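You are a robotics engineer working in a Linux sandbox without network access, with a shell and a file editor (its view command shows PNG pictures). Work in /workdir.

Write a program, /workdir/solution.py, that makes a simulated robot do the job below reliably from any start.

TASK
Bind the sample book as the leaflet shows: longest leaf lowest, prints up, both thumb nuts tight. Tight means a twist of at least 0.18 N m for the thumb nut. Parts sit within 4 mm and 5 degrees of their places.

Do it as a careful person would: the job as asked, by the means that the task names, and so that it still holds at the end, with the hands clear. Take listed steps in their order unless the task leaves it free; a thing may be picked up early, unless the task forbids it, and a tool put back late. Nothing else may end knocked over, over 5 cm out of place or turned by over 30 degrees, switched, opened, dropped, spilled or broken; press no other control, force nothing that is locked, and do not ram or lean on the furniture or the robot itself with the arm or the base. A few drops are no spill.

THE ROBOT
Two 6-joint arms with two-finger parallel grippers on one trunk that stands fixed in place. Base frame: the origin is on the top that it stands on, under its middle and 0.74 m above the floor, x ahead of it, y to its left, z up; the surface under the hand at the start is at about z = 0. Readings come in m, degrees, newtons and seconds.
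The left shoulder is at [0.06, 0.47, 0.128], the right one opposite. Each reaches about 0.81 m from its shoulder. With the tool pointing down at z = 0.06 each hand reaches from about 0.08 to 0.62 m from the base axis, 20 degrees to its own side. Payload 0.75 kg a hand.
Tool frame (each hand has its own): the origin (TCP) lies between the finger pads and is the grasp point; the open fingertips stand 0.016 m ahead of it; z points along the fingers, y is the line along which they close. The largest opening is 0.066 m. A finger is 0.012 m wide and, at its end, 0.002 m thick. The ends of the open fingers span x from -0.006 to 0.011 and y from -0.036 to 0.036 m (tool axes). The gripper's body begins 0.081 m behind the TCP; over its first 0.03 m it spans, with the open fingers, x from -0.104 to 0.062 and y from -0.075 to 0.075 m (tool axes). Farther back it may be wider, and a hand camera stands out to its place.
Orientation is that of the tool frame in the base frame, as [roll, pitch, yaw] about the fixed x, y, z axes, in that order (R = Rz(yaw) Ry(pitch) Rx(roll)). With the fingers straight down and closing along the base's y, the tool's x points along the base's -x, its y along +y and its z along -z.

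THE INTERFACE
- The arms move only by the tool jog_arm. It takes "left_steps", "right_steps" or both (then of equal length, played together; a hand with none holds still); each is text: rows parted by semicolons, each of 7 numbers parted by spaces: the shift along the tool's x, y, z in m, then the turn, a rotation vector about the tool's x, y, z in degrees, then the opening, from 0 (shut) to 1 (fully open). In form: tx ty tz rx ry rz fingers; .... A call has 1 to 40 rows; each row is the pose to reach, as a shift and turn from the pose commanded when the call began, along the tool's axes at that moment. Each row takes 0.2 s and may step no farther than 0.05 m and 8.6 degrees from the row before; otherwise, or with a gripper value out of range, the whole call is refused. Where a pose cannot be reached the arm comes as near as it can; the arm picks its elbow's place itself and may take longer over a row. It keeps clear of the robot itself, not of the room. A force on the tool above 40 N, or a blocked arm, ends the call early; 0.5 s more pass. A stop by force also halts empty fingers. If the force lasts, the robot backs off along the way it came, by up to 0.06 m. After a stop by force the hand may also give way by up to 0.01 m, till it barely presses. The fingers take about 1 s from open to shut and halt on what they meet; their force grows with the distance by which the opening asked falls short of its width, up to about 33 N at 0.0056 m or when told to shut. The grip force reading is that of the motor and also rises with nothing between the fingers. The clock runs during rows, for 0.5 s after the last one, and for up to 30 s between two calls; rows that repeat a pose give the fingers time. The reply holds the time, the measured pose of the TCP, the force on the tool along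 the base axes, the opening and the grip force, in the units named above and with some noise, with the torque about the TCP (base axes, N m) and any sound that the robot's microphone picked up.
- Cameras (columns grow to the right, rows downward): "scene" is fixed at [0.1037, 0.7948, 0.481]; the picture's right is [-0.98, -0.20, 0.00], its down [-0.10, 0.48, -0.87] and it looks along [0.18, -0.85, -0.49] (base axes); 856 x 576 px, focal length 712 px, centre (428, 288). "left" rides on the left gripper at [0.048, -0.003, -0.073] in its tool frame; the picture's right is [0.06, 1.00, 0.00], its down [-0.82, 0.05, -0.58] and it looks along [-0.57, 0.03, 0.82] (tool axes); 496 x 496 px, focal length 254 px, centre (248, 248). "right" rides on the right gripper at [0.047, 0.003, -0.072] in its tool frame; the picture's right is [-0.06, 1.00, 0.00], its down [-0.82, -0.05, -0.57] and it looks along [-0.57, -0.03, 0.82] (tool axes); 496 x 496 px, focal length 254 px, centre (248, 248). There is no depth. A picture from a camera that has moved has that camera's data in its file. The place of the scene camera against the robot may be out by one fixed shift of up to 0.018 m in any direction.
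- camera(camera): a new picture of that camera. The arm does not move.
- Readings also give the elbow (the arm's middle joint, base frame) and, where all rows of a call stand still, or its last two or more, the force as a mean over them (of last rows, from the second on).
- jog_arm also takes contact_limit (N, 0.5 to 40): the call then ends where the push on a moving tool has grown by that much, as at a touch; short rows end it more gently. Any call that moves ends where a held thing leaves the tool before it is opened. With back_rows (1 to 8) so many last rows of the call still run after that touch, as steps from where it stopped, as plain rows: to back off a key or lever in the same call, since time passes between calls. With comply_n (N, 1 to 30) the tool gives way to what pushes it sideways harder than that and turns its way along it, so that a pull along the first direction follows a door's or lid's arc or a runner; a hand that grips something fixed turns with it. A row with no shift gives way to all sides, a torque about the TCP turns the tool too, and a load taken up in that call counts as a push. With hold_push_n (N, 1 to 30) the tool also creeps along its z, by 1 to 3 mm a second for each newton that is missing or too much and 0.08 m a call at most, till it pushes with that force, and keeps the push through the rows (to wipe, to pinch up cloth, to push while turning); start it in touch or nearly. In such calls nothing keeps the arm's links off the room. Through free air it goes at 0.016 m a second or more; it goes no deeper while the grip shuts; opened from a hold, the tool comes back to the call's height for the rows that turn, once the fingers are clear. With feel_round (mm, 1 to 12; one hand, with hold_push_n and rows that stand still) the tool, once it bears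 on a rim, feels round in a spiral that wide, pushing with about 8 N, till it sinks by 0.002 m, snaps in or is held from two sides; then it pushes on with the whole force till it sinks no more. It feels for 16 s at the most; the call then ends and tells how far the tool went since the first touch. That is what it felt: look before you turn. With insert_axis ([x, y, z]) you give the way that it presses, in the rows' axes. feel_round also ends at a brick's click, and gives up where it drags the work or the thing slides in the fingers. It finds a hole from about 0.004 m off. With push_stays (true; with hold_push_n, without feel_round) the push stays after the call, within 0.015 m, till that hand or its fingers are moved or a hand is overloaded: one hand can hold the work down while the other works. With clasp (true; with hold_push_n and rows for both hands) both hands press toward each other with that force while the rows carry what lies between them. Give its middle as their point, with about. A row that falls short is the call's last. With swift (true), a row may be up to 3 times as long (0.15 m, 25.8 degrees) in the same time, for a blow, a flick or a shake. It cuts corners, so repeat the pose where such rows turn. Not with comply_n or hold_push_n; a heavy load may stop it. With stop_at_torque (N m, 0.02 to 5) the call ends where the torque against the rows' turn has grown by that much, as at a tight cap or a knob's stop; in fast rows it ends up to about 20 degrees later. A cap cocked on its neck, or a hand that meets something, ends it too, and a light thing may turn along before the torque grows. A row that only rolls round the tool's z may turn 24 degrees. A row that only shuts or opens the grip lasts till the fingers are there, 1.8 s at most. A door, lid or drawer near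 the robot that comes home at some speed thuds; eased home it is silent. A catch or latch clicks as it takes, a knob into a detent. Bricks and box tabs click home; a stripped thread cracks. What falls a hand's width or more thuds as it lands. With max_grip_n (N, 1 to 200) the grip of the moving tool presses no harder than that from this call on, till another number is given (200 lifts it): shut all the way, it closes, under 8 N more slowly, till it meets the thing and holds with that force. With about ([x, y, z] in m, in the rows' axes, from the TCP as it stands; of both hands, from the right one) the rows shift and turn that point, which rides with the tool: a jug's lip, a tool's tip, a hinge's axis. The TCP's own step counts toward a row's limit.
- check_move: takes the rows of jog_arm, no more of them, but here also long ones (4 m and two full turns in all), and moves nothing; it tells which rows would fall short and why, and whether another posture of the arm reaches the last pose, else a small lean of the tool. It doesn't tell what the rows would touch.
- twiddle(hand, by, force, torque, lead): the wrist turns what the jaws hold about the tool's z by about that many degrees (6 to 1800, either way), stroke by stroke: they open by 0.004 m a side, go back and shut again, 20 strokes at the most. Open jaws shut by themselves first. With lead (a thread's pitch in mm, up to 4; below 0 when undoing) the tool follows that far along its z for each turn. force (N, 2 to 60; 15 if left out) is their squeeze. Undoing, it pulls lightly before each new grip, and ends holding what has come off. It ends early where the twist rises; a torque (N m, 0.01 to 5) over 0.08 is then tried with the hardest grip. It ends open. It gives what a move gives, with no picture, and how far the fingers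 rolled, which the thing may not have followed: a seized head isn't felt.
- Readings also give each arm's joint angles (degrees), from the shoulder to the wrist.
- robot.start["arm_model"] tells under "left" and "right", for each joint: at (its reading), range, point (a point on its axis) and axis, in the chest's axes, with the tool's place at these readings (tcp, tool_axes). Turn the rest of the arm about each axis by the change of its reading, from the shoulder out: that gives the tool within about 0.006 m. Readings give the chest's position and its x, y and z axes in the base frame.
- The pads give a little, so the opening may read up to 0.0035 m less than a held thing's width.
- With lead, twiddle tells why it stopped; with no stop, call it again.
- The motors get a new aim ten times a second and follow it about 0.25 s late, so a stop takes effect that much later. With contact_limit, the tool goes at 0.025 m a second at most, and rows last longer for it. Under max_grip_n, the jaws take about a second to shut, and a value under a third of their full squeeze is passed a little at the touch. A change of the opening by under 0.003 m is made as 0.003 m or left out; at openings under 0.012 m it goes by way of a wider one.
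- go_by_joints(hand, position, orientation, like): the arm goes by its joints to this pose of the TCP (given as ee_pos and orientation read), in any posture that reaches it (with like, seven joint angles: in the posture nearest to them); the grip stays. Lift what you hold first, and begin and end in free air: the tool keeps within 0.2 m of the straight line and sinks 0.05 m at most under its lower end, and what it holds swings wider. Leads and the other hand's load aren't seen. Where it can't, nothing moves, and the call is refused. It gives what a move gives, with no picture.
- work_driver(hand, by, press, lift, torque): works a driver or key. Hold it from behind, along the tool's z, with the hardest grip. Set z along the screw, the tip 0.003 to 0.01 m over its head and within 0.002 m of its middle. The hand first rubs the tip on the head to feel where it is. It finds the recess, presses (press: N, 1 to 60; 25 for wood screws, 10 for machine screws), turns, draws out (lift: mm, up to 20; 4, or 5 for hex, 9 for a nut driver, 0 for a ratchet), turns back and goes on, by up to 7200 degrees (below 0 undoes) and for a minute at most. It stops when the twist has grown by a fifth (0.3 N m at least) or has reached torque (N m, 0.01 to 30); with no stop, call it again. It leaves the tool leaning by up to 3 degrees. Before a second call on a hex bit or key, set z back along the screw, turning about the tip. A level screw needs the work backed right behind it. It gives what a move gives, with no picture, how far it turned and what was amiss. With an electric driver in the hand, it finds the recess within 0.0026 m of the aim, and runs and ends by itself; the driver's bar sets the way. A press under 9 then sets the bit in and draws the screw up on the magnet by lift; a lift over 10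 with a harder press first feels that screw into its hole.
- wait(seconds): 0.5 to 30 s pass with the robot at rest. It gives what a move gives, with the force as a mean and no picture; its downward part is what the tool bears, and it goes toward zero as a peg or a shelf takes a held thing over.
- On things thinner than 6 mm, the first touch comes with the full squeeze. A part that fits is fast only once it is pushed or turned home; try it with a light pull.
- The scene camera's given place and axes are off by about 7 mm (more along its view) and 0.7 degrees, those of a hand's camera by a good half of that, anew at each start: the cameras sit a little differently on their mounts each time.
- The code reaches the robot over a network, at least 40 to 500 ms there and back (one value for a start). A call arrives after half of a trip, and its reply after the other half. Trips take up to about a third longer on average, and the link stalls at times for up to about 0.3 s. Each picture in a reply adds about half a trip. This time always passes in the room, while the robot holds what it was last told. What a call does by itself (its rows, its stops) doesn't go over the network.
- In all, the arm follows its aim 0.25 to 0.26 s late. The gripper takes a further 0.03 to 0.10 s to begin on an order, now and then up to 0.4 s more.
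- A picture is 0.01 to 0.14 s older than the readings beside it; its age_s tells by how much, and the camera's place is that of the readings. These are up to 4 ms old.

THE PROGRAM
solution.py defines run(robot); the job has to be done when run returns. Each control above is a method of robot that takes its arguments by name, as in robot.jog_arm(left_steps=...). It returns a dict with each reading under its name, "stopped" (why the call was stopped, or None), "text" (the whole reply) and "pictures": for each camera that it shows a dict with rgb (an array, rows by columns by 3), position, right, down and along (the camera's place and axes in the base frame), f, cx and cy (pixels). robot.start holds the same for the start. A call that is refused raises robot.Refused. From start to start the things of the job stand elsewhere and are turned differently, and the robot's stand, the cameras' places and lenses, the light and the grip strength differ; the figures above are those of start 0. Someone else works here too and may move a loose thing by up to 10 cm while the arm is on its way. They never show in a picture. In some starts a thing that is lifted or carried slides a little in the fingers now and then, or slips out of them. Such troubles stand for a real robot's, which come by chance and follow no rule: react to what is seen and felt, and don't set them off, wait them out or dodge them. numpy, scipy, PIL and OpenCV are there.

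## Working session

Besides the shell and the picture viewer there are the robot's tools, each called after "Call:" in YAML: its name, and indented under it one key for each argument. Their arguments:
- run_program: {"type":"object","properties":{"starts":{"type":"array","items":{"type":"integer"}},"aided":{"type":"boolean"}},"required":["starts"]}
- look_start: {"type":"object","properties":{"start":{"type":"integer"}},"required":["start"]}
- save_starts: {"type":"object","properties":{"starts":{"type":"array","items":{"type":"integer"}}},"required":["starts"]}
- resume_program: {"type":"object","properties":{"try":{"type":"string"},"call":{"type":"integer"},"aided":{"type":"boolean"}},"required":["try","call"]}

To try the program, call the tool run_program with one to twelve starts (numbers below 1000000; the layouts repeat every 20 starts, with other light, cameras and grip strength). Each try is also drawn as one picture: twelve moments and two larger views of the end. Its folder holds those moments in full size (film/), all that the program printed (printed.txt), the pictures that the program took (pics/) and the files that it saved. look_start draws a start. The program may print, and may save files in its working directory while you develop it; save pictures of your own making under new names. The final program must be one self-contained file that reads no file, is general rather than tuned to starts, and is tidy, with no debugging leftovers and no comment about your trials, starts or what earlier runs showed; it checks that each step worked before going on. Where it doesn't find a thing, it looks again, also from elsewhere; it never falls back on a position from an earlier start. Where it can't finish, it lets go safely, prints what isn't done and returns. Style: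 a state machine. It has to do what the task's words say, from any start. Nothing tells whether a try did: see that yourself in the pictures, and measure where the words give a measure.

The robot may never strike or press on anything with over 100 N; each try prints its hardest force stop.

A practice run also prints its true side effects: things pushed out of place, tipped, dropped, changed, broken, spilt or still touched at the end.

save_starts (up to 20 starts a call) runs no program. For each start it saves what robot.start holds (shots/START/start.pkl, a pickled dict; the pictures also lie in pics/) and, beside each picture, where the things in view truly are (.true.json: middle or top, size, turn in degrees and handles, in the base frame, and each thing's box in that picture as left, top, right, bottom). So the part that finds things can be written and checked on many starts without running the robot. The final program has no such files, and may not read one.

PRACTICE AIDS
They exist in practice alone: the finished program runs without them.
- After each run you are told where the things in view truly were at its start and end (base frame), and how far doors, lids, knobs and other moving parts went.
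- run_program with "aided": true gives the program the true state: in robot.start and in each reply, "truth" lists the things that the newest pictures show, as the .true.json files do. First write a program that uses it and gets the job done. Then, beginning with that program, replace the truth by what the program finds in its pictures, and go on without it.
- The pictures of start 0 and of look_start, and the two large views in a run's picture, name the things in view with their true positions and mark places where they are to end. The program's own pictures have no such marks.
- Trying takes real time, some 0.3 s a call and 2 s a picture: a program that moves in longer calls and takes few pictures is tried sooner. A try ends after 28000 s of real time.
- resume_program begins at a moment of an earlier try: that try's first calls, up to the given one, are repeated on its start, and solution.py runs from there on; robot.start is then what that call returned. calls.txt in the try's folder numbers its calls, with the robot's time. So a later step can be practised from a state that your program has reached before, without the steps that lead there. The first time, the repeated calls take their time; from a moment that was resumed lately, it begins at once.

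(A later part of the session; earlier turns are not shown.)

```bash
cd /workdir; cat src/e_scene.py src/f_find.py
```

```text
# ---------------------------------------------------------------- the things of the job

POST_LINE, POST_X, PIN_X = -92.0, 43.0, 15.0
POST_TOP, PIN_TOP = 56.6, 45.0
LEAF_LENGTHS = {"blue": 212, "red": 194, "green": 176, "purple": 158,
                "yellow": 140, "grey": 122, "pink": 104, "cream": 86}
RAIL_TOP = 14.0
LEAFLET_WIDTH = 420.0

# The mean hue of each face (red less green, yellow less blue) lies on a line from glare to shade.
HUES = {"blue": [(-.018, -.049), (.004, -.018)], "red": [(.15, .14), (.4, .3)], "green": [(-.017, .11), (-.027, .23)],
        "purple": [(.068, -.057), (.115, -.015)], "yellow": [(.03, .22), (.16, .43)], "grey": [(0, .015), (.03, .06)],
        "pink": [(-.01, -.004), (.12, .078)], "cream": [(0, 0), (.025, .066)], "bar": [(.08, .168), (.26, .275)],
        "nut": [(-.035, .023), (.2, .39)], "collar": [(-.018, .04), (.2, .31)]}


def hue_distance(rgb, name):
    red, green, blue = np.moveaxis(rgb / (rgb.sum(-1, keepdims=True) + 1e-3), -1, 0)
    first, last = np.array(HUES[name], np.float32)
    hue, line = np.stack([red - green, (red + green) / 2 - blue], -1) - first, last - first
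    return np.linalg.norm(hue - np.clip(hue @ line / (line @ line), 0, 1)[..., None] * line, axis=-1)


class Solid:
    """A box, given by two corners in its own frame, or the upright cylinder within it."""

    def __init__(self, pose, low, high, cylinder=False):
        self.pose, self.low, self.high, self.round = pose, np.array(low, float), np.array(high, float), cylinder

    def corners(self, pose=None, margin=0.0):
        return apply(self.pose if pose is None else pose, box_corners(self.low - margin, self.high + margin))

    def distance(self, points):
        local = apply(inverse(self.pose), points)
        gap = np.maximum(self.low - local, local - self.high)
        if self.round:
            gap[..., :2] = np.stack([np.hypot(local[..., 0], local[..., 1]) - self.high[0], gap[..., 0] - 1e3], -1)
        return np.linalg.norm(np.maximum(gap, 0), axis=-1) + np.minimum(gap.max(-1), 0)


class Part(Solid):
    """A loose part. Its origin lies in its underside, midway between its holes (x, y, radius)."""

    def __init__(self, kind, name, low, high, holes, seat):
        super().__init__(None, low, high, cylinder=kind in ("collar", "nut"))
        self.kind, self.name, self.holes, self.seat = kind, name, holes, seat
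        self.height, self.width = self.high[2], 2 * self.high[1]
        self.middle = (self.low + self.high) / 2
        self.gape = min(OPENING, self.width + 20)
        self.entry = PIN_TOP if kind == "leaf" else POST_TOP
        self.placed = False
        self.lost_at, self.missed_at = None, []

    def __str__(self):
        return f"{self.name} leaf" if self.kind == "leaf" else self.name

    def reversed(self, pose):
        """The pose with the ends changed over."""
        return pose @ flat(2 * self.middle[0], 0, 0, 180)

    def alike(self, pose):
        """The poses that look the same from above as this one."""
        step = 360 if self.kind == "leaf" or on_its_side(pose) else 15 if self.round else 180
        return [pose @ flat(0, 0, 0, spin) for spin in range(0, 360, step)]

    def toppled(self, pose):
        return False

    def lose(self, near):
        self.pose, self.lost_at = None, near

    def offset(self, pose, goal):
        """How far to the side of their places in goal its holes are at this pose."""
        holes = np.array(self.holes) * [1, 1, 0]
        return np.linalg.norm((apply(pose, holes) - apply(goal, holes))[:, :2], axis=1).max()

    def hull(self):
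        """Points round the edges of both faces."""
        rim = self.outline((100, 0, 100))[0][::4, 0]
        return np.r_[rim, rim * [1, 1, 0]]

    def outline(self, eye):
        """Strokes round the face, round its holes and along what else is seen from eye."""
        (x0, y0, _), (x1, y1, top) = self.low, self.high
        rim = strokes([(x0, y0, top), (x1, y0, top), (x1, y1, top), (x0, y1, top), (x0, y0, top)], 3)
        return rim, np.concatenate([arc(x, y, top, r, 360, 0, 14) for x, y, r in self.holes]), NO_STROKES

    def face(self, eye):
        """Points of the face that is turned to the eye, well away from its edges."""
        xs, ys = (np.arange(a + 2.5, b - 2.49, 2) for a, b in zip(self.low[:2], self.high[:2]))
        points = grid(xs, ys, self.height).reshape(-1, 3)
        return points[np.all([np.hypot(*(points[:, :2] - [x, y]).T) > r + 2.5 for x, y, r in self.holes], 0)]


def on_its_side(pose):
    return abs(tilt_of(pose) - 90) < 40


def drum_outline(radius, low, high, eye):
    """Strokes round the nearer end of a cylinder about the z axis, and along its side, as seen from eye."""
    if eye[2] < (low + high) / 2:
        return [part[:, ::-1] * [1, 1, -1] for part in drum_outline(radius, -high, -low, np.multiply(eye, [1, 1, -1]))]
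    bearing = np.degrees(np.arctan2(eye[1], eye[0]))
    half = np.degrees(np.arccos(min(radius / np.hypot(*eye[:2]), .99)))
    foot, up = arc(0, 0, low, radius, bearing - half, bearing + half, round(1.4 * radius)), [0, 0, high - low]
    side = [strokes([foot[0, 0] + up, foot[0, 0]], 2), foot, strokes([foot[-1, 1], foot[-1, 1] + up], 2)]
    end = arc(0, 0, high, radius, 0, 360, round(3.4 * radius)) if eye[2] > high else foot[:, ::-1] + up
    return end, np.concatenate(side)


class RoundPart(Part):
    """A ring, which may stand on a narrower hub."""

    HUB_RADIUS = 7.0

    def __init__(self, kind, radius, height, hub, bore, seat):
        super().__init__(kind, kind, (-radius, -radius, 0), (radius, radius, height), [(0, 0, bore)], seat)
        self.radius, self.hub, self.bore = radius, hub, bore

    def toppled(self, pose):
        return tilt_of(pose) > 50

    def turned_over(self, pose):
        """The pose in the same place with the hub at the other end."""
        middle = (self.height + self.hub * on_its_side(pose)) / 2
        return pose @ twist([180, 0, 0, 0, 0, 2 * middle])

    def hull(self):
        levels = ((self.height, self.radius), (self.hub, self.radius), (0, self.HUB_RADIUS))
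        return np.concatenate([arc(0, 0, z, radius, 0, 360, 12)[:, 0] for z, radius in levels])

    def outline(self, eye):
        rim, side = drum_outline(self.radius, self.hub, self.height, eye)
        hole = arc(0, 0, self.height, self.bore, 360, 0, 20) if eye[2] > 0 else arc(0, 0, 0, self.bore, 0, 360, 20)
        if abs(eye[2]) < .5 * np.hypot(*eye[:2]):
            hole = NO_STROKES
        if self.hub:
            hub = np.concatenate(drum_outline(self.HUB_RADIUS, 0, self.hub, eye))
            points = hub.mean(1)
            passing = points + (eye - points) * ((self.hub - points[:, 2:]) / (eye[2] - points[:, 2:] + 1e-6))
            side = np.concatenate([side, hub[(eye[2] < self.hub) | (np.hypot(*passing[:, :2].T) > self.radius + 1)]])
        return rim, hole, side

    def face(self, eye):
        z = self.height if eye[2] > 0 else self.hub
        slope, bearing = abs(eye[2] - z) / np.hypot(*eye[:2]), np.degrees(np.arctan2(eye[1], eye[0]))
        end = [(z, radius, 0, 360) for radius in np.arange(self.bore + 1.5, self.radius - 1.4, .7)]
        side = [(z, self.radius, bearing - 65, bearing + 65) for z in np.linspace(self.hub + 1, self.height - 1, 6)]
        return np.concatenate([arc(0, 0, *ring, 36)[:, 0] for ring in end * int(slope > .25) + side * int(slope < .8)])


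class Sighting(OutlineFit):
    """A part fitted to a picture, with measures (0 to 1) of how well it fits."""

    def __init__(self, part, picture, pose, spread, free=None):
        eye = apply(inverse(pose), picture.camera[:3, 3])
        rim, holes, side = part.outline(eye)
        self.part, self.face = part, part.face(eye)
        if on_its_side(pose):
            spread = np.multiply(spread[2::-1] + spread[:2:-1], [3, 1, 1, 1, 1, 1])
        spread = np.multiply(spread, [1, 1, .01 if part.round else 1, 1, 1, 1])
        super().__init__(picture, picture.free if free is None else free, np.concatenate([rim, holes, side]),
                         self.face, pose, spread)
        colours = self._colours(self.pose, self.face)
        self.hue = float(np.exp(-(hue_distance(colours.mean(0), part.name) / .04) ** 2)) if len(colours) else 0.0
        self.in_view = self.seen[:len(rim) + len(holes)].mean()
        self.evidence = self.hit.sum() - .3 * (self.seen & ~self.hit).sum()
        if on_its_side(pose) or not len(holes):
            self.fit = self.share()
            self.worth = self.fit ** 2 * self.in_view * np.sqrt(self.hue)
            self.rim = self.bore = self.pierced = self.ends = self.fit  #D
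            return
        self.rim, self.bore = self.share(slice(len(rim))), self.share(slice(len(rim), len(rim) + len(holes)))
        self.ends = 1.0 if part.round else self._length_fits()
        self.pierced = self.pierced_at(self.pose)
        self.fit = min(self.rim, self.bore if part.round else max(self.bore, .8 * self.pierced))
        self.worth = self.rim * self.in_view * np.sqrt(self.ends * self.hue * self.pierced)

    def either_way_up(self):
        """This sighting of a part with a hub, or one of it turned over where that explains more edges."""
        same, other = (Sighting(self.part, self.picture, pose, (1, 1, 2, 1.5, 1.5, 2), self.free)
                       for pose in (self.pose, self.part.turned_over(self.pose)))
        same = max(self, same, key=lambda seen: seen.evidence)
        return other if other.evidence > same.evidence + 5 else same

    def _colours(self, pose, points):
        pixels = self.picture.project(apply(pose, points))[None]
        return sample(self.picture.smooth, pixels)[sample(self.free, pixels) > .99]

    def _length_fits(self):
        """Whether the long edges run on to the far end, and the colour changes at both ends."""
        tail = np.abs(self.outline.mean(1)[:, 0] - self.part.low[0] - 8) < 7.5
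        steps = self._step_at(self.part.low[0], -1), self._step_at(self.part.high[0], 1)
        return min(*steps, max(.3, self.share(tail) / .65))

    def _step_at(self, x, outward):
        """How plainly the colour changes across an end."""
        across = np.arange(self.part.low[1] + 2, self.part.high[1] - 1)
        inside, outside = (self._colours(self.pose, grid(x + outward * depths, across, self.part.height).reshape(-1, 3))
                           for depths in (np.arange(-6, -1), np.arange(2, 6)))
        if min(len(inside), len(outside)) < 30:
            return .5
        inside, outside = inside.mean(0) + 20, outside.mean(0) + 20
        change = np.log(inside / outside)
        return float(min(1, max(abs(change.mean()) / .5, np.ptp(change) / .22)) ** 2)

    def pierced_at(self, pose):
        """How foreign to the face the colours are that show where its holes would be at this pose."""
        own = self._colours(pose, self.face[np.abs(self.face[:, 0]) < 55])
        span, level = np.array([-1.5, 0, 1.5]), self.part.height if pose[2, 2] > 0 else 0
        strangeness = []
        for x, y, _ in self.part.holes:
            inside = self._colours(pose, grid(x + span, y + span, level).reshape(-1, 3))
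            if len(inside) and len(own) > 10:
                nearest = np.sort(np.linalg.norm(inside[:, None] - own, axis=2), 1)[:, 5]
                strangeness.append(min(1, 5 * np.mean(nearest / (inside.mean(1) + 60))))
        return float(np.mean(strangeness)) if strangeness else 0.0


def make_parts():
    """All loose parts, in the order in which they go on."""
    pins = [(0, y, 3.3) for y in (-PIN_X, PIN_X)]
    bar_holes = [(-POST_X, 0, 4.8), (-PIN_X, 0, 3.8), (PIN_X, 0, 3.8), (POST_X, 0, 4.8)]

    def seat(x, z, yaw=0):
        return flat(x, POST_LINE, BOARD_TOP + z, yaw)

    return [*(Part("leaf", colour, (14 - length, -27, 0), (14, 27, 3), pins, seat(0, 3 * k, -90))
              for k, (colour, length) in enumerate(LEAF_LENGTHS.items())),
            *(RoundPart("collar", 10, 25, 0, 4.45, seat(x, 0)) for x in (POST_X, -POST_X)),
            Part("bar", "bar", (-56, -12, 0), (56, 12, 10), bar_holes, seat(0, 25)),
            *(RoundPart("nut", 13.85, 14, 4, 4.1, seat(x, 35)) for x in (POST_X, -POST_X))]


@functools.lru_cache(64)
def hand_points(opening):
    """Points on the fingers and the body of a hand, in the tool frame."""
    fingers = [(x, sign * (opening / 2 + y), FINGERTIP - up) for up in (0, 5, 10, 17, 25, 35, 48, 62, 78)
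               for x in np.linspace(-1.4 - .37 * up, 8.6 + .2 * up, 3) for y in (.1 * up, 2.4 + .41 * up)
               for sign in (-1, 1)]
    body = [(x, y, z) for x in (-106, -60, -15, 30, 64) for y in (-76, -25, 25, 76) for z in (-80, -115)]
    camera = list(itertools.product((40, 85), (-30, 30), (-58, -100)))
    upper = list(itertools.product((-122, -70, -20, 35, 90), (-76, -25, 25, 76), (-140, -190)))
    return np.array(fingers + body + camera + upper)


class Scene:
    """What is known of the things on the table."""

    def __init__(self):
        self.parts = make_parts()
        self.posts = [Solid(shifted(x, POST_LINE), (-r, -r, BOARD_TOP), (r, r, top), cylinder=True)
                      for reach, r, top in ((POST_X, 4, POST_TOP), (PIN_X, 2.5, PIN_TOP)) for x in (-reach, reach)]
        self.book = [Solid(np.eye(4), (-x, -y, 0), (x, y, z))
                     for x, y, z in ((58, 118, BOARD_TOP), (72, 90, 10), (40, 132, 10))]
        self.trunk, self.leaflet = [], []
        self.bare = np.zeros((300, 300), bool)

    def _cells(self, points):
        return tuple(np.clip(points[:, :2] / 5 + 150, 0, 299).round().astype(int).T)

    def note_bare(self, points):
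        self.bare[self._cells(points)] = True

    def bare_share(self, points):
        """Share of these points under which the bare table has been seen."""
        return self.bare[self._cells(points)].mean()

    def lying(self, but=None):
        return [part for part in self.parts if part.pose is not None and part is not but]

    def clearance(self, points, but=None, floor=True):
        """Least distance of the points from the table and all that stands on it."""
        low = points[points[:, 2] < POST_TOP + 40]
        gaps = [points[:, 2].min() if floor else 40]
        gaps += [solid.distance(points).min() for solid in self.trunk + self.leaflet]
        if len(low):
            gaps += [solid.distance(low).min() for solid in self.book + self.posts + self.lying(but)]
        return min(gaps)


# ---------------------------------------------------------------- finding things


def correlate(image, kernel):
    return cv2.filter2D(np.float32(image), -1, np.float32(kernel), borderType=cv2.BORDER_CONSTANT)


def peaks(score, count, least, apart):
    """Cells of the highest scores, at least so many cells apart."""
    score, found = score.copy(), []
    while len(found) < count and score.max() > least:
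        found.append(np.unravel_index(score.argmax(), score.shape))
        cv2.circle(score, (int(found[-1][1]), int(found[-1][0])), int(apart), 0, -1)
    return found


class TopView:
    """A picture laid flat on the level z, round about the camera."""

    def __init__(self, picture, free, z, cell, reach=1.1):
        x, y, height = picture.camera[:3, 3]
        span = np.arange(-reach * height, reach * height, cell)
        self.points, self.cell = grid(x + span, y + span, z), cell
        pixels = picture.project(self.points)
        self.free = np.float32(sample(free, pixels) > .99)
        self.rgb = sample(blurred(picture.rgb, max(.4, .4 * cell * picture.focal / height)), pixels)
        colours = picture.rgb[picture.free > 0]
        grey = colours[(colours.max(1) < 1.45 * colours.min(1)) & (np.abs(colours.mean(1) - 100) < 58)]
        self.table = np.median(grey.mean(1)) if len(grey) else 90.0

    def offsets(self, reach):
        span = np.arange(-(reach // self.cell), reach // self.cell + 1) * self.cell
        return grid(span, span, 0)

    def mean(self, image, mask):
        """Mean of the image under the mask at each place, and the share of the mask that is in view."""
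        seen = correlate(self.free, mask / mask.sum())
        return correlate(image * self.free, mask / mask.sum()) / np.maximum(seen, .05), seen

    def bright(self, rgb):
        """How surely these colours are not the bare table's."""
        return np.clip(rgb.max(-1) / self.table * 2.5 - 3.2, 0, 1)

    def bare_points(self):
        grey = self.rgb.max(-1) < 1.5 * self.rgb.min(-1)
        return self.points[(self.free > 0) & grey & (self.bright(self.rgb) < .7)]

    def lumps(self, count):
        """Places where something as large as a round part stands out from even surroundings."""
        radius = np.linalg.norm(self.offsets(26), axis=-1)
        means, scatters = [], []
        for mask in (radius < 9, np.abs(radius - 22) < 3):
            planes = np.log(np.moveaxis(self.rgb, -1, 0) + 20)
            means.append(np.array([self.mean(plane, mask)[0] for plane in planes]))
            squares, seen = self.mean((planes ** 2).sum(0), mask)
            scatters.append(np.maximum(squares - (means[-1] ** 2).sum(0), 0))
        score = np.sqrt(scatters[0] + ((means[0] - means[1]) ** 2).sum(0)) - 1.3 * np.sqrt(scatters[1])
        return [self.points[cell] for cell in peaks(score * (seen > .6) * self.free, count, .2, 20 / self.cell)]

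    def oblongs(self, part, count):
        """Poses at which a patch of a flat part's colour has that part's shape."""
        rgb = blurred(self.rgb, (3.5 if part.kind == "leaf" else 1.5) / self.cell)
        like = self.bright(rgb) * np.exp(-(hue_distance(rgb, part.name) / .045) ** 2) * self.free
        half = (part.high - part.middle)[:2]
        if like.sum() * self.cell ** 2 < half.prod():
            return []
        offsets, yaws, scores = self.offsets(np.hypot(*half) + 12), range(0, 180, 5), []
        for yaw in yaws:
            beyond = (np.abs(apply(flat(0, 0, 0, -yaw), offsets)[..., :2]) - half) / self.cell
            inside = np.clip(.5 - beyond.max(-1), 0, 1)
            sides, ends = (np.clip(4 - beyond.max(-1), 0, 1) * np.clip(beyond[..., k], 0, 1) for k in (1, 0))
            scores.append(correlate(like, inside / inside.sum() - .4 * sides / sides.sum() - .4 * ends / ends.sum()))
        best = np.argmax(scores, 0)
        return [flat(*self.points[cell], yaws[best[cell]]) @ shifted(-part.middle[0], 0, -part.height)
                for cell in peaks(np.max(scores, 0), count, .25, 25 / self.cell)]

    def rings(self, part, count):
        """Poses at which there is a round part's bright ring about a dark hole."""
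        outer, inner = part.high[0], part.holes[0][2]
        offsets = self.offsets(outer + 6)
        radius = np.linalg.norm(offsets, axis=-1)
        level = np.log(self.rgb.max(-1) + 20)
        face = np.abs(radius - (outer + inner) / 2) < (outer - inner) / 2 - 1
        ring, seen = self.mean(level, face)
        rough = np.sqrt(np.maximum(self.mean(level ** 2, face)[0] - ring ** 2, 0))
        hole, around = (self.mean(level, mask)[0] for mask in (radius < inner - 1, np.abs(radius - outer - 3) < 2))
        score = (np.minimum(ring - hole, np.abs(ring - around)) - .5 * rough) * (seen > .95)
        return [flat(*self.points[cell]) @ shifted(z=-part.height) for cell in peaks(score, count, .05, 12 / self.cell)]


def find_leaflet(pictures):
    """The sloping leaflet as a solid, from the front edge of its white sheet; none if it was not seen."""
    edge = []
    for picture in pictures:
        view = TopView(picture, picture.free, 0, 4, reach=1.5)
        paper = (view.rgb.min(-1) > 1.45 * view.table) & (view.rgb.max(-1) < 1.3 * view.rgb.min(-1)) & (view.free > 0)
        labels, count = ndimage.label(ndimage.binary_opening(paper, iterations=1))
        sizes = np.bincount(labels.ravel(), minlength=count + 1) * view.cell ** 2
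        edge.append(view.points[(labels > 0) & (sizes[labels] > 14000)][:, :2])
    edge = np.concatenate(edge)
    edge = edge[edge[:, 0] > BOARD_HALF[0] + 90]
    if len(edge) < 500:
        return []
    rows = np.unique(edge[:, 1] // 10)
    front = np.array([(edge[edge[:, 1] // 10 == row, 0].min(), 10 * row + 5) for row in rows])
    lines = [(x, y, slope) for x, y in front for slope in np.linspace(-.12, .12, 25)]
    on_line = [(np.abs(front[:, 0] - x - slope * (front[:, 1] - y)) < 5)
               & (np.abs(front[:, 1] - y) < LEAFLET_WIDTH / 2 + 20) for x, y, slope in lines]
    front = front[max(on_line, key=np.sum)]
    slope, offset = np.polyfit(front[:, 1], front[:, 0], 1)
    y, half = (front[0, 1] + front[-1, 1]) / 2, (front[-1, 1] - front[0, 1]) / 2
    half = max(half, LEAFLET_WIDTH - half) + 5
    pose = flat(offset + slope * y - 7, y, 0, -np.degrees(np.arctan(slope))) @ twist([0, 32, 0, 0, 0, 0])
    return [Solid(pose, (0, -half, 0), (150, half, 320))]


def sightings(part, picture, free):
    """Where a part may be in a picture. One that has been lost may also lie on other things, aslant or toppled."""
    astray = part.lost_at is not None
    spread = (1.5, 1.5, 3, 3, 3, 2) if part.round else (3, 3, 3, 3, 3, 5) if astray else (1, 1, 3, 3, 3, 4)
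    for level in (0, RAIL_TOP, 2 * RAIL_TOP) if astray else (RAIL_TOP if part.kind == "leaf" else 0,):
        view = TopView(picture, free, level + part.height, {"leaf": 3.0, "bar": 2.0}.get(part.kind, 1.0))
        for guess in view.rings(part, 4) if part.round else view.oblongs(part, 2):
            seen = Sighting(part, picture, guess, spread, free)
            if part.kind == "leaf" and seen.pierced_at(part.reversed(seen.pose)) > seen.pierced:
                seen = Sighting(part, picture, part.reversed(seen.pose), (1, 1, 1, 1, 1, 2), free)
            yield seen.either_way_up() if astray and part.kind == "nut" and seen.worth > .3 else seen
        if astray and part.round and level <= RAIL_TOP:
            for place in TopView(picture, free, level + part.radius, 1.5).lumps(3):
                guesses = [flat(*place, yaw) @ twist([0, 90, 0, 0, 0, 0]) @ shifted(z=-(part.height + part.hub) / 2)
                           for yaw in range(0, 180, 30)]
                seen = max((Sighting(part, picture, guess, (1.5, 1.5, 4, 2.5, 2.5, 2), free) for guess in guesses),
                           key=lambda seen: seen.worth)
                yield seen.either_way_up()


class Search:
    """Gathers sightings of the parts whose places are not known, and gives them the places of the best."""

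    SURE, LIKELY = .7, .4

    def __init__(self, scene):
        self.scene, self.found = scene, []
        self.sought = self.missing()

    def missing(self):
        return [part for part in self.scene.parts if part.pose is None]

    def read(self, picture):
        scene = self.scene
        known = scene.leaflet + scene.posts + [part for part in scene.lying() if part.kind != "leaf"]
        free = picture.without([solid.corners() for solid in known])
        scene.note_bare(TopView(picture, free, 0, 4).bare_points())
        for part in {part.name: part for part in self.missing()[::-1]}.values():
            self.found += [(seen.worth * self._credit(part, seen.pose), part.name, seen.pose)
                           for seen in sightings(part, picture, free)]
        keep_picture(picture)  #D
        self.accept(self.SURE)

    def _credit(self, part, pose):
        """Less for a place at which a closer look has failed, and for a round part that would hardly rest there."""
        missed = any(part.offset(pose, place) < 10 for place in part.missed_at)
        hull, around = (apply(pose, points) for points in (part.hull(), 2 * part.hull() - part.middle))
        floating = hull[:, 2].min() > 7 and self.scene.bare_share(around) > .55
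        perched = part.toppled(pose) and self.scene.bare_share(hull) < .7
        return .6 ** missed * .7 ** (part.round and (floating or perched))

    def accept(self, least):
        """Shares out the sightings anew, the best first."""
        for part in self.sought:
            part.pose = None
        for worth, name, pose in sorted(self.found, key=lambda sighting: -sighting[0]):
            part = next((part for part in self.missing() if part.name == name), None)
            if part and worth > least and not self._taken(part, pose, worth):
                part.pose = pose
                if least < self.SURE or len(self.sought) == 1: log("   found", part, "%.2f" % worth, pose[:3, 3], "yaw %.0f tilt %.0f" % (yaw_of(pose), tilt_of(pose)))  #D

    def _taken(self, part, pose, worth):
        """Whether the sighting is rather one of another part that lies there."""
        x, y, _ = apply(pose, part.middle)
        may_lie_on_top = part.lost_at is not None and worth > self.SURE
        for other in self.scene.lying():
            if other.distance(np.array([x, y, apply(other.pose, other.middle)[2]])) < 4:
                same = (other.round and part.round) or (other.kind == part.kind and part.offset(pose, other.pose) < 8)
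                if same or not may_lie_on_top:
                    return True
        return False
```

```bash
cd /workdir; cat src/g_plan.py src/h_look.py
```

```text
# ---------------------------------------------------------------- planning

HOVER = 45.0
CRUISE = 72.0
FINGERTIP_CORNERS = np.array([(-1.4, 0, FINGERTIP), (8.6, 0, FINGERTIP)])


def grasp_on(part, along, tip, yaw, pitch):
    """The tool's pose in a part's frame, with the pads at along and their lowest corner at the height tip."""
    tool = pointing_down(0, 0, 0, yaw, pitch)
    pad = apply(tool, (2.5 if pitch else 0, 0, FINGERTIP - (part.height - tip) / 2))
    return shifted(along - pad[0], 0, tip - apply(tool, FINGERTIP_CORNERS)[:, 2].min()) @ tool


def on_book(pose):
    return (np.abs(pose[:2, 3]) < BOARD_HALF).all()


def grasps(part, pose):
    """Ways to hold a part that lies at this pose, the best first."""
    if part.kind == "leaf":
        tips = (0,) if pose[2, 3] < 5 or on_book(pose) else (-3, 0)
        ways = [(along, tip, yaw, pitch) for along in (-45, -62, -90) if along > part.low[0] + 8 for tip in tips
                for pitch in (15, 22, 8, 30, 0, -10) for yaw in (0, 180)]
    elif part.kind == "bar":
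        ways = [(0, 2, 0, pitch) for pitch in (0, 10, 20, -10, 30, -20, 40)]
    else:
        ways = [(0, 5 if part.kind == "nut" else 9, 0, pitch) for pitch in (0, 10, 20, 30, 40)]
    return [grasp_on(part, *way) for way in ways]


def righting_grasps(part):
    """Ways to hold a toppled part, each with the pose over the origin from which it falls into a better one.

    The hand takes the part at one pitch and sets it down at another. A nut that lies upside down is put
    on its edge first. The last ways leave the part as it lies, to right it where there is more room.
    """
    pose = part.pose
    turn, left_over = (70, 25) if part.kind == "collar" else (50, 45) if on_its_side(pose) else (82, 105)
    centre = apply(pose, (0, 0, (part.hub + part.height) / 2))
    floor = apply(pose, part.hull())[:, 2].min()
    bearing = np.degrees(np.arctan2(pose[1, 2], pose[0, 2]))
    pitches = [(mean - way * turn / 2, mean + way * turn / 2) for mean in (1, 6, -4, 11, -9, 17) for way in (-1, 1)]
    pitches += [(pitch, pitch) for pitch in (0, 12, -12, 24, 36)]
    for (first, second), yaw in itertools.product(pitches, (bearing, bearing + 180)):
        tool = pointing_down(*centre, yaw, first) @ shifted(-3.5, 0, 6 - FINGERTIP)
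        tool = shifted(z=max(0, floor + 1.5 - apply(tool, FINGERTIP_CORNERS)[:, 2].min())) @ tool
        grasp = inverse(pose) @ tool
        goal = pointing_down(0, 0, 0, 0, second) @ inverse(grasp)
        lowest = min(apply(goal, part.hull())[:, 2].min(), apply(goal @ grasp, FINGERTIP_CORNERS)[:, 2].min() - 1)
        tilt = tilt_of(goal) if part.hub else min(tilt_of(goal), 180 - tilt_of(goal))
        if (tilt < left_over or first == second) and max(abs(first), abs(second)) < 43:
            yield grasp, shifted(z=2 - lowest) @ goal


class Planner:
    """Chooses grasps, places and ways through the air."""

    def __init__(self, scene, arms):
        self.scene, self.arms = scene, arms

    def room(self, arm, tool):
        """Clearance of the hand at a pose, with what it holds."""
        points = hand_points(round(arm.width))
        if arm.held:
            points = np.r_[points, apply(inverse(arm.grasp), arm.held.hull())]
        return self.scene.clearance(apply(tool, points), arm.held)

    def route(self, arm, goal):
        """Joint readings along a clear way from where the arm is to the goal."""
        end = arm.joints_for(goal)
        wanted = min(14, self.room(arm, arm.tool()) - 1.5, self.room(arm, goal) - 1.5)
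        for via, lift in itertools.product(([], [arm.home]), (0, 3, 6, 10, 16, 24)):
            raised = np.array([0, -lift, 0, 0, 0, 0])
            corners = [arm.joints, arm.joints + raised, *via, end + raised, end]
            path = [a + (b - a) * share for a, b in zip(corners, corners[1:])
                    for share in np.linspace(0, 1, 2 + int(np.abs((b - a) / [2, 2, 2, 5, 5, 6]).max()))[1:]
                    if (a != b).any()]
            if all(self.room(arm, arm.tool(joints)) > wanted for joints in path):
                return path or [end]
        raise Trouble(f"the {arm.side} arm has no clear way")

    def views_of(self, place):
        """Arms and tool poses from which a place is seen from several sides."""
        views = []
        for arm in sorted(self.arms, key=lambda arm: arm.distance(place)):
            for yaw in (180, 90, -90, 0, 135, -135, 45, -45):
                tool = flat(*place[:2, 3], 0, yaw) @ pointing_down(-60, 0, 170, 0, 25)
                if arm.solve(tool, margin=.5) is not None and self.room(arm, tool) > 25:
                    views.append((arm, tool))
        return views[:3]

    def stance(self, arm, part, poses, grasp, opening, rise, margin):
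        """Of these poses of a part, the one at which the arm best holds it so; None if it can't.

        With a margin under 1 the joints go nearer to their ends, and the fingertips may brush other things.
        """
        hand, best = hand_points(opening), (-np.inf, None)
        for pose in poses:
            tool = pose @ grasp
            points = apply(tool, hand)
            room = min(points[hand[:, 2] < -50, 2].min() - 4,
                       *(self.scene.clearance(points + [0, 0, z], part, floor=False) for z in (0, 10, rise)))
            low = arm.solve(tool, margin=margin) if room > 8 * margin - 5.5 else None
            if low is not None and arm.solve(shifted(z=rise) @ tool, low, margin) is not None:
                merit = min(room, 12) + 6 * self.scene.bare_share(points[hand[:, 2] > 0]) - abs(low[5]) / 40
                best = max(best, (merit, pose), key=lambda option: option[0])
        return best[1]

    def move(self, part, start, goal, margin):
        """Arm, grasp and the part's poses at both ends for one move, or None."""
        arms = sorted(self.arms, key=lambda arm: sum(arm.distance(pose) for pose in (start, goal)))
        upright = part.kind == "nut" and goal is part.seat
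        above = shifted(z=6 if part.kind == "leaf" else 0)
        for grasp, arm in itertools.product(grasps(part, start)[:1 if upright else None], arms):
            if max(arm.distance(start), arm.distance(goal)) < 800:
                here = self.stance(arm, part, part.alike(start), grasp, part.gape, HOVER, margin)
                if here is not None:
                    there = self.stance(arm, part, part.alike(above @ goal), grasp, part.width + 8,
                                        CRUISE - goal[2, 3], margin)
                    if there is not None:
                        return arm, grasp, here, inverse(above) @ there
        return None

    def righting_move(self, part, margin):
        """The same for a move that sets a toppled part upright, or nearer to it."""
        arms = sorted(self.arms, key=lambda arm: arm.distance(part.pose))
        for (grasp, goal), arm in itertools.product(righting_grasps(part), arms):
            here = self.stance(arm, part, part.alike(part.pose), grasp, part.gape, HOVER, margin)
            for place in itertools.islice(self.spare_places(part), 0 if here is None else 8):
                goals = [place @ flat(0, 0, 0, yaw) @ goal for yaw in range(0, 360, 20)]
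                there = self.stance(arm, part, goals, grasp, part.width + 10, HOVER, margin)
                if there is not None:
                    return arm, grasp, here, there
        return None

    def spare_places(self, part):
        """Places on the bare table near the book that are free for a part, the nearest first."""
        spots = sorted(itertools.product(range(-175, 226, 25), range(-125, 126, 25)),
                       key=lambda spot: np.hypot(spot[0] - 130, spot[1]))
        around = part.middle + (part.hull() - part.middle) * (1 + 15 / (part.high - part.middle))
        for (x, y), yaw in itertools.product(spots, (0,) if part.round else (90, -90, 0, 45, 135)):
            place = flat(x, y, 0, yaw) @ shifted(-part.middle[0])
            if (self.scene.clearance(apply(place, part.hull()), part, floor=False) > 22
                    and self.scene.bare_share(apply(place, around)) > .9):
                yield place

    def upright_move(self, part, margin):
        """The move of a part to its seat or, where one grasp won't do, to a place on the way."""
        direct = self.move(part, part.pose, part.seat, margin)
        for place in itertools.islice(self.spare_places(part), 0 if direct else 40):
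            first = self.move(part, place, part.seat, margin) and self.move(part, part.pose, place, margin)
            if first:
                return first
        return direct

    def plan(self, part):
        """The next move of a part, with as much room as can be had."""
        for margin in (1, .75, .4):
            move = (self.righting_move if part.toppled(part.pose) else self.upright_move)(part, margin)
            if move:
                return move
        raise Trouble(f"no hand can bring the {part}")

    def roll_range(self, arm):
        """The angles between which the wrist can roll, from where it is, with the hand's body clear."""
        hand = hand_points(OPENING)
        body, ends = hand[hand[:, 2] < -50], []
        for step in np.outer((-5, 5), np.eye(6)[5]):
            joints = arm.joints
            while abs(joints + step)[5] < 150 and self.scene.clearance(apply(arm.tool(joints + step), body)) > 6:
                joints = joints + step
            ends.append(arm.wrist(joints))
        return sorted(ends)

    def resting_place(self, arm):
        """Where the arm can set down what it holds, best where that came from."""
        part = arm.held
        for place in itertools.chain([] if on_book(part.pose) else [part.pose], self.spare_places(part)):
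            pose = self.stance(arm, part, part.alike(place), arm.grasp, part.width + 8, HOVER, .4)
            if pose is not None:
                return pose
        raise Trouble(f"there is no place to set the {part} down")


# ---------------------------------------------------------------- looking

BOARD_PLAY = np.diag(np.square([.01, .01, .2, .5, .5, .01]))


def take_print(arm, picture, free, camera, least):
    """Renews the arm's calibration from the print in a picture, if so many square mm of it show."""
    covariance = arm.calibration.camera_covariance()
    camera, information, area = align_print(picture, free, camera, 4 * covariance + BOARD_PLAY,
                                            2 - BOARD_HALF, BOARD_HALF - 2, (1.5, .8, .4))
    noise = np.linalg.inv(information + 1e-6 * np.eye(6)) + np.diag(np.square([.03, .03, .03, .1, .1, .1]))
    miss = untwist(camera @ inverse(arm.calibration.camera(arm.joints)))
    surprise = np.sqrt(miss @ np.linalg.solve(covariance + noise + BOARD_PLAY, miss))
    at = np.array([0, POST_LINE, 50])  #D
    log("   print", int(area), "m %.1f" % surprise, "shift", apply(twist(miss), at) - at, miss[:3])  #D
    if area < least or surprise > 12:
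        keep_picture(picture)  #D
        return False
    arm.calibration.observe_camera(camera, noise)
    picture.camera = arm.calibration.camera(arm.joints)
    return True


def look_at_book(arm, scene):
    """A picture over the book, on whose print the arm has just been set right."""
    picture = arm.picture()
    solids = [solid.corners() for solid in scene.posts + scene.lying(arm.held)]
    if arm.held:
        solids.append(arm.held.corners(arm.tool() @ inverse(arm.grasp), 2))
    free = picture.without(solids)
    if not any(take_print(arm, picture, free, slide_onto_print(picture, free, reach), 600) for reach in (5, 10)):
        raise Trouble("the book back's print was not found")
    return picture


def see(picture, part, tries, either_way_up=False):
    """The part's pose in a picture, from the best of these tries (a pose and its spread each); or None."""
    best = None
    for pose, spread in tries:
        seen = Sighting(part, picture, pose, spread)
        log("   fit", keep_fit(seen), part, "r%.2f b%.2f p%.2f v%.2f e%.2f h%.2f" % (seen.rim, seen.bore, seen.pierced, seen.in_view, seen.ends, seen.hue), untwist(inverse(pose) @ seen.pose))  #D
        if best is None or seen.fit > best.fit + .1:
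            best = seen
        if best.fit > .62:
            break
    if either_way_up:
        best = best.either_way_up()
        log("   either", keep_fit(best), best.evidence, "%.2f" % best.fit, "tilt %.0f" % tilt_of(best.pose))  #D
    return best.pose if best.fit > .5 and (part.kind != "leaf" or best.hue > .02) else None


def see_held(arm, picture):
    """Renews how the part sits in the fingers, where it may have swung about the pads, and gives its pose."""
    part, pads = arm.held, shifted(z=FINGERTIP - 4)
    swung = [arm.tool() @ pads @ twist([0, angle, 0, 0, 0, 0]) @ inverse(arm.grasp @ pads)
             for angle in (0, 10, -10, 20, -20, 35, -35)]
    tries = [(swung[0], (1, 2, 1, 1.5, 1, 1.5))] + [(pose, (3, 6, 3, 5, 3, 4)) for pose in swung]
    pose = see(picture, part, tries) if arm.grips(part) else None
    if pose is None:
        raise Trouble(f"the {part} is not in the fingers as it should be")
    arm.grasp = inverse(pose) @ arm.tool()
    return pose
```

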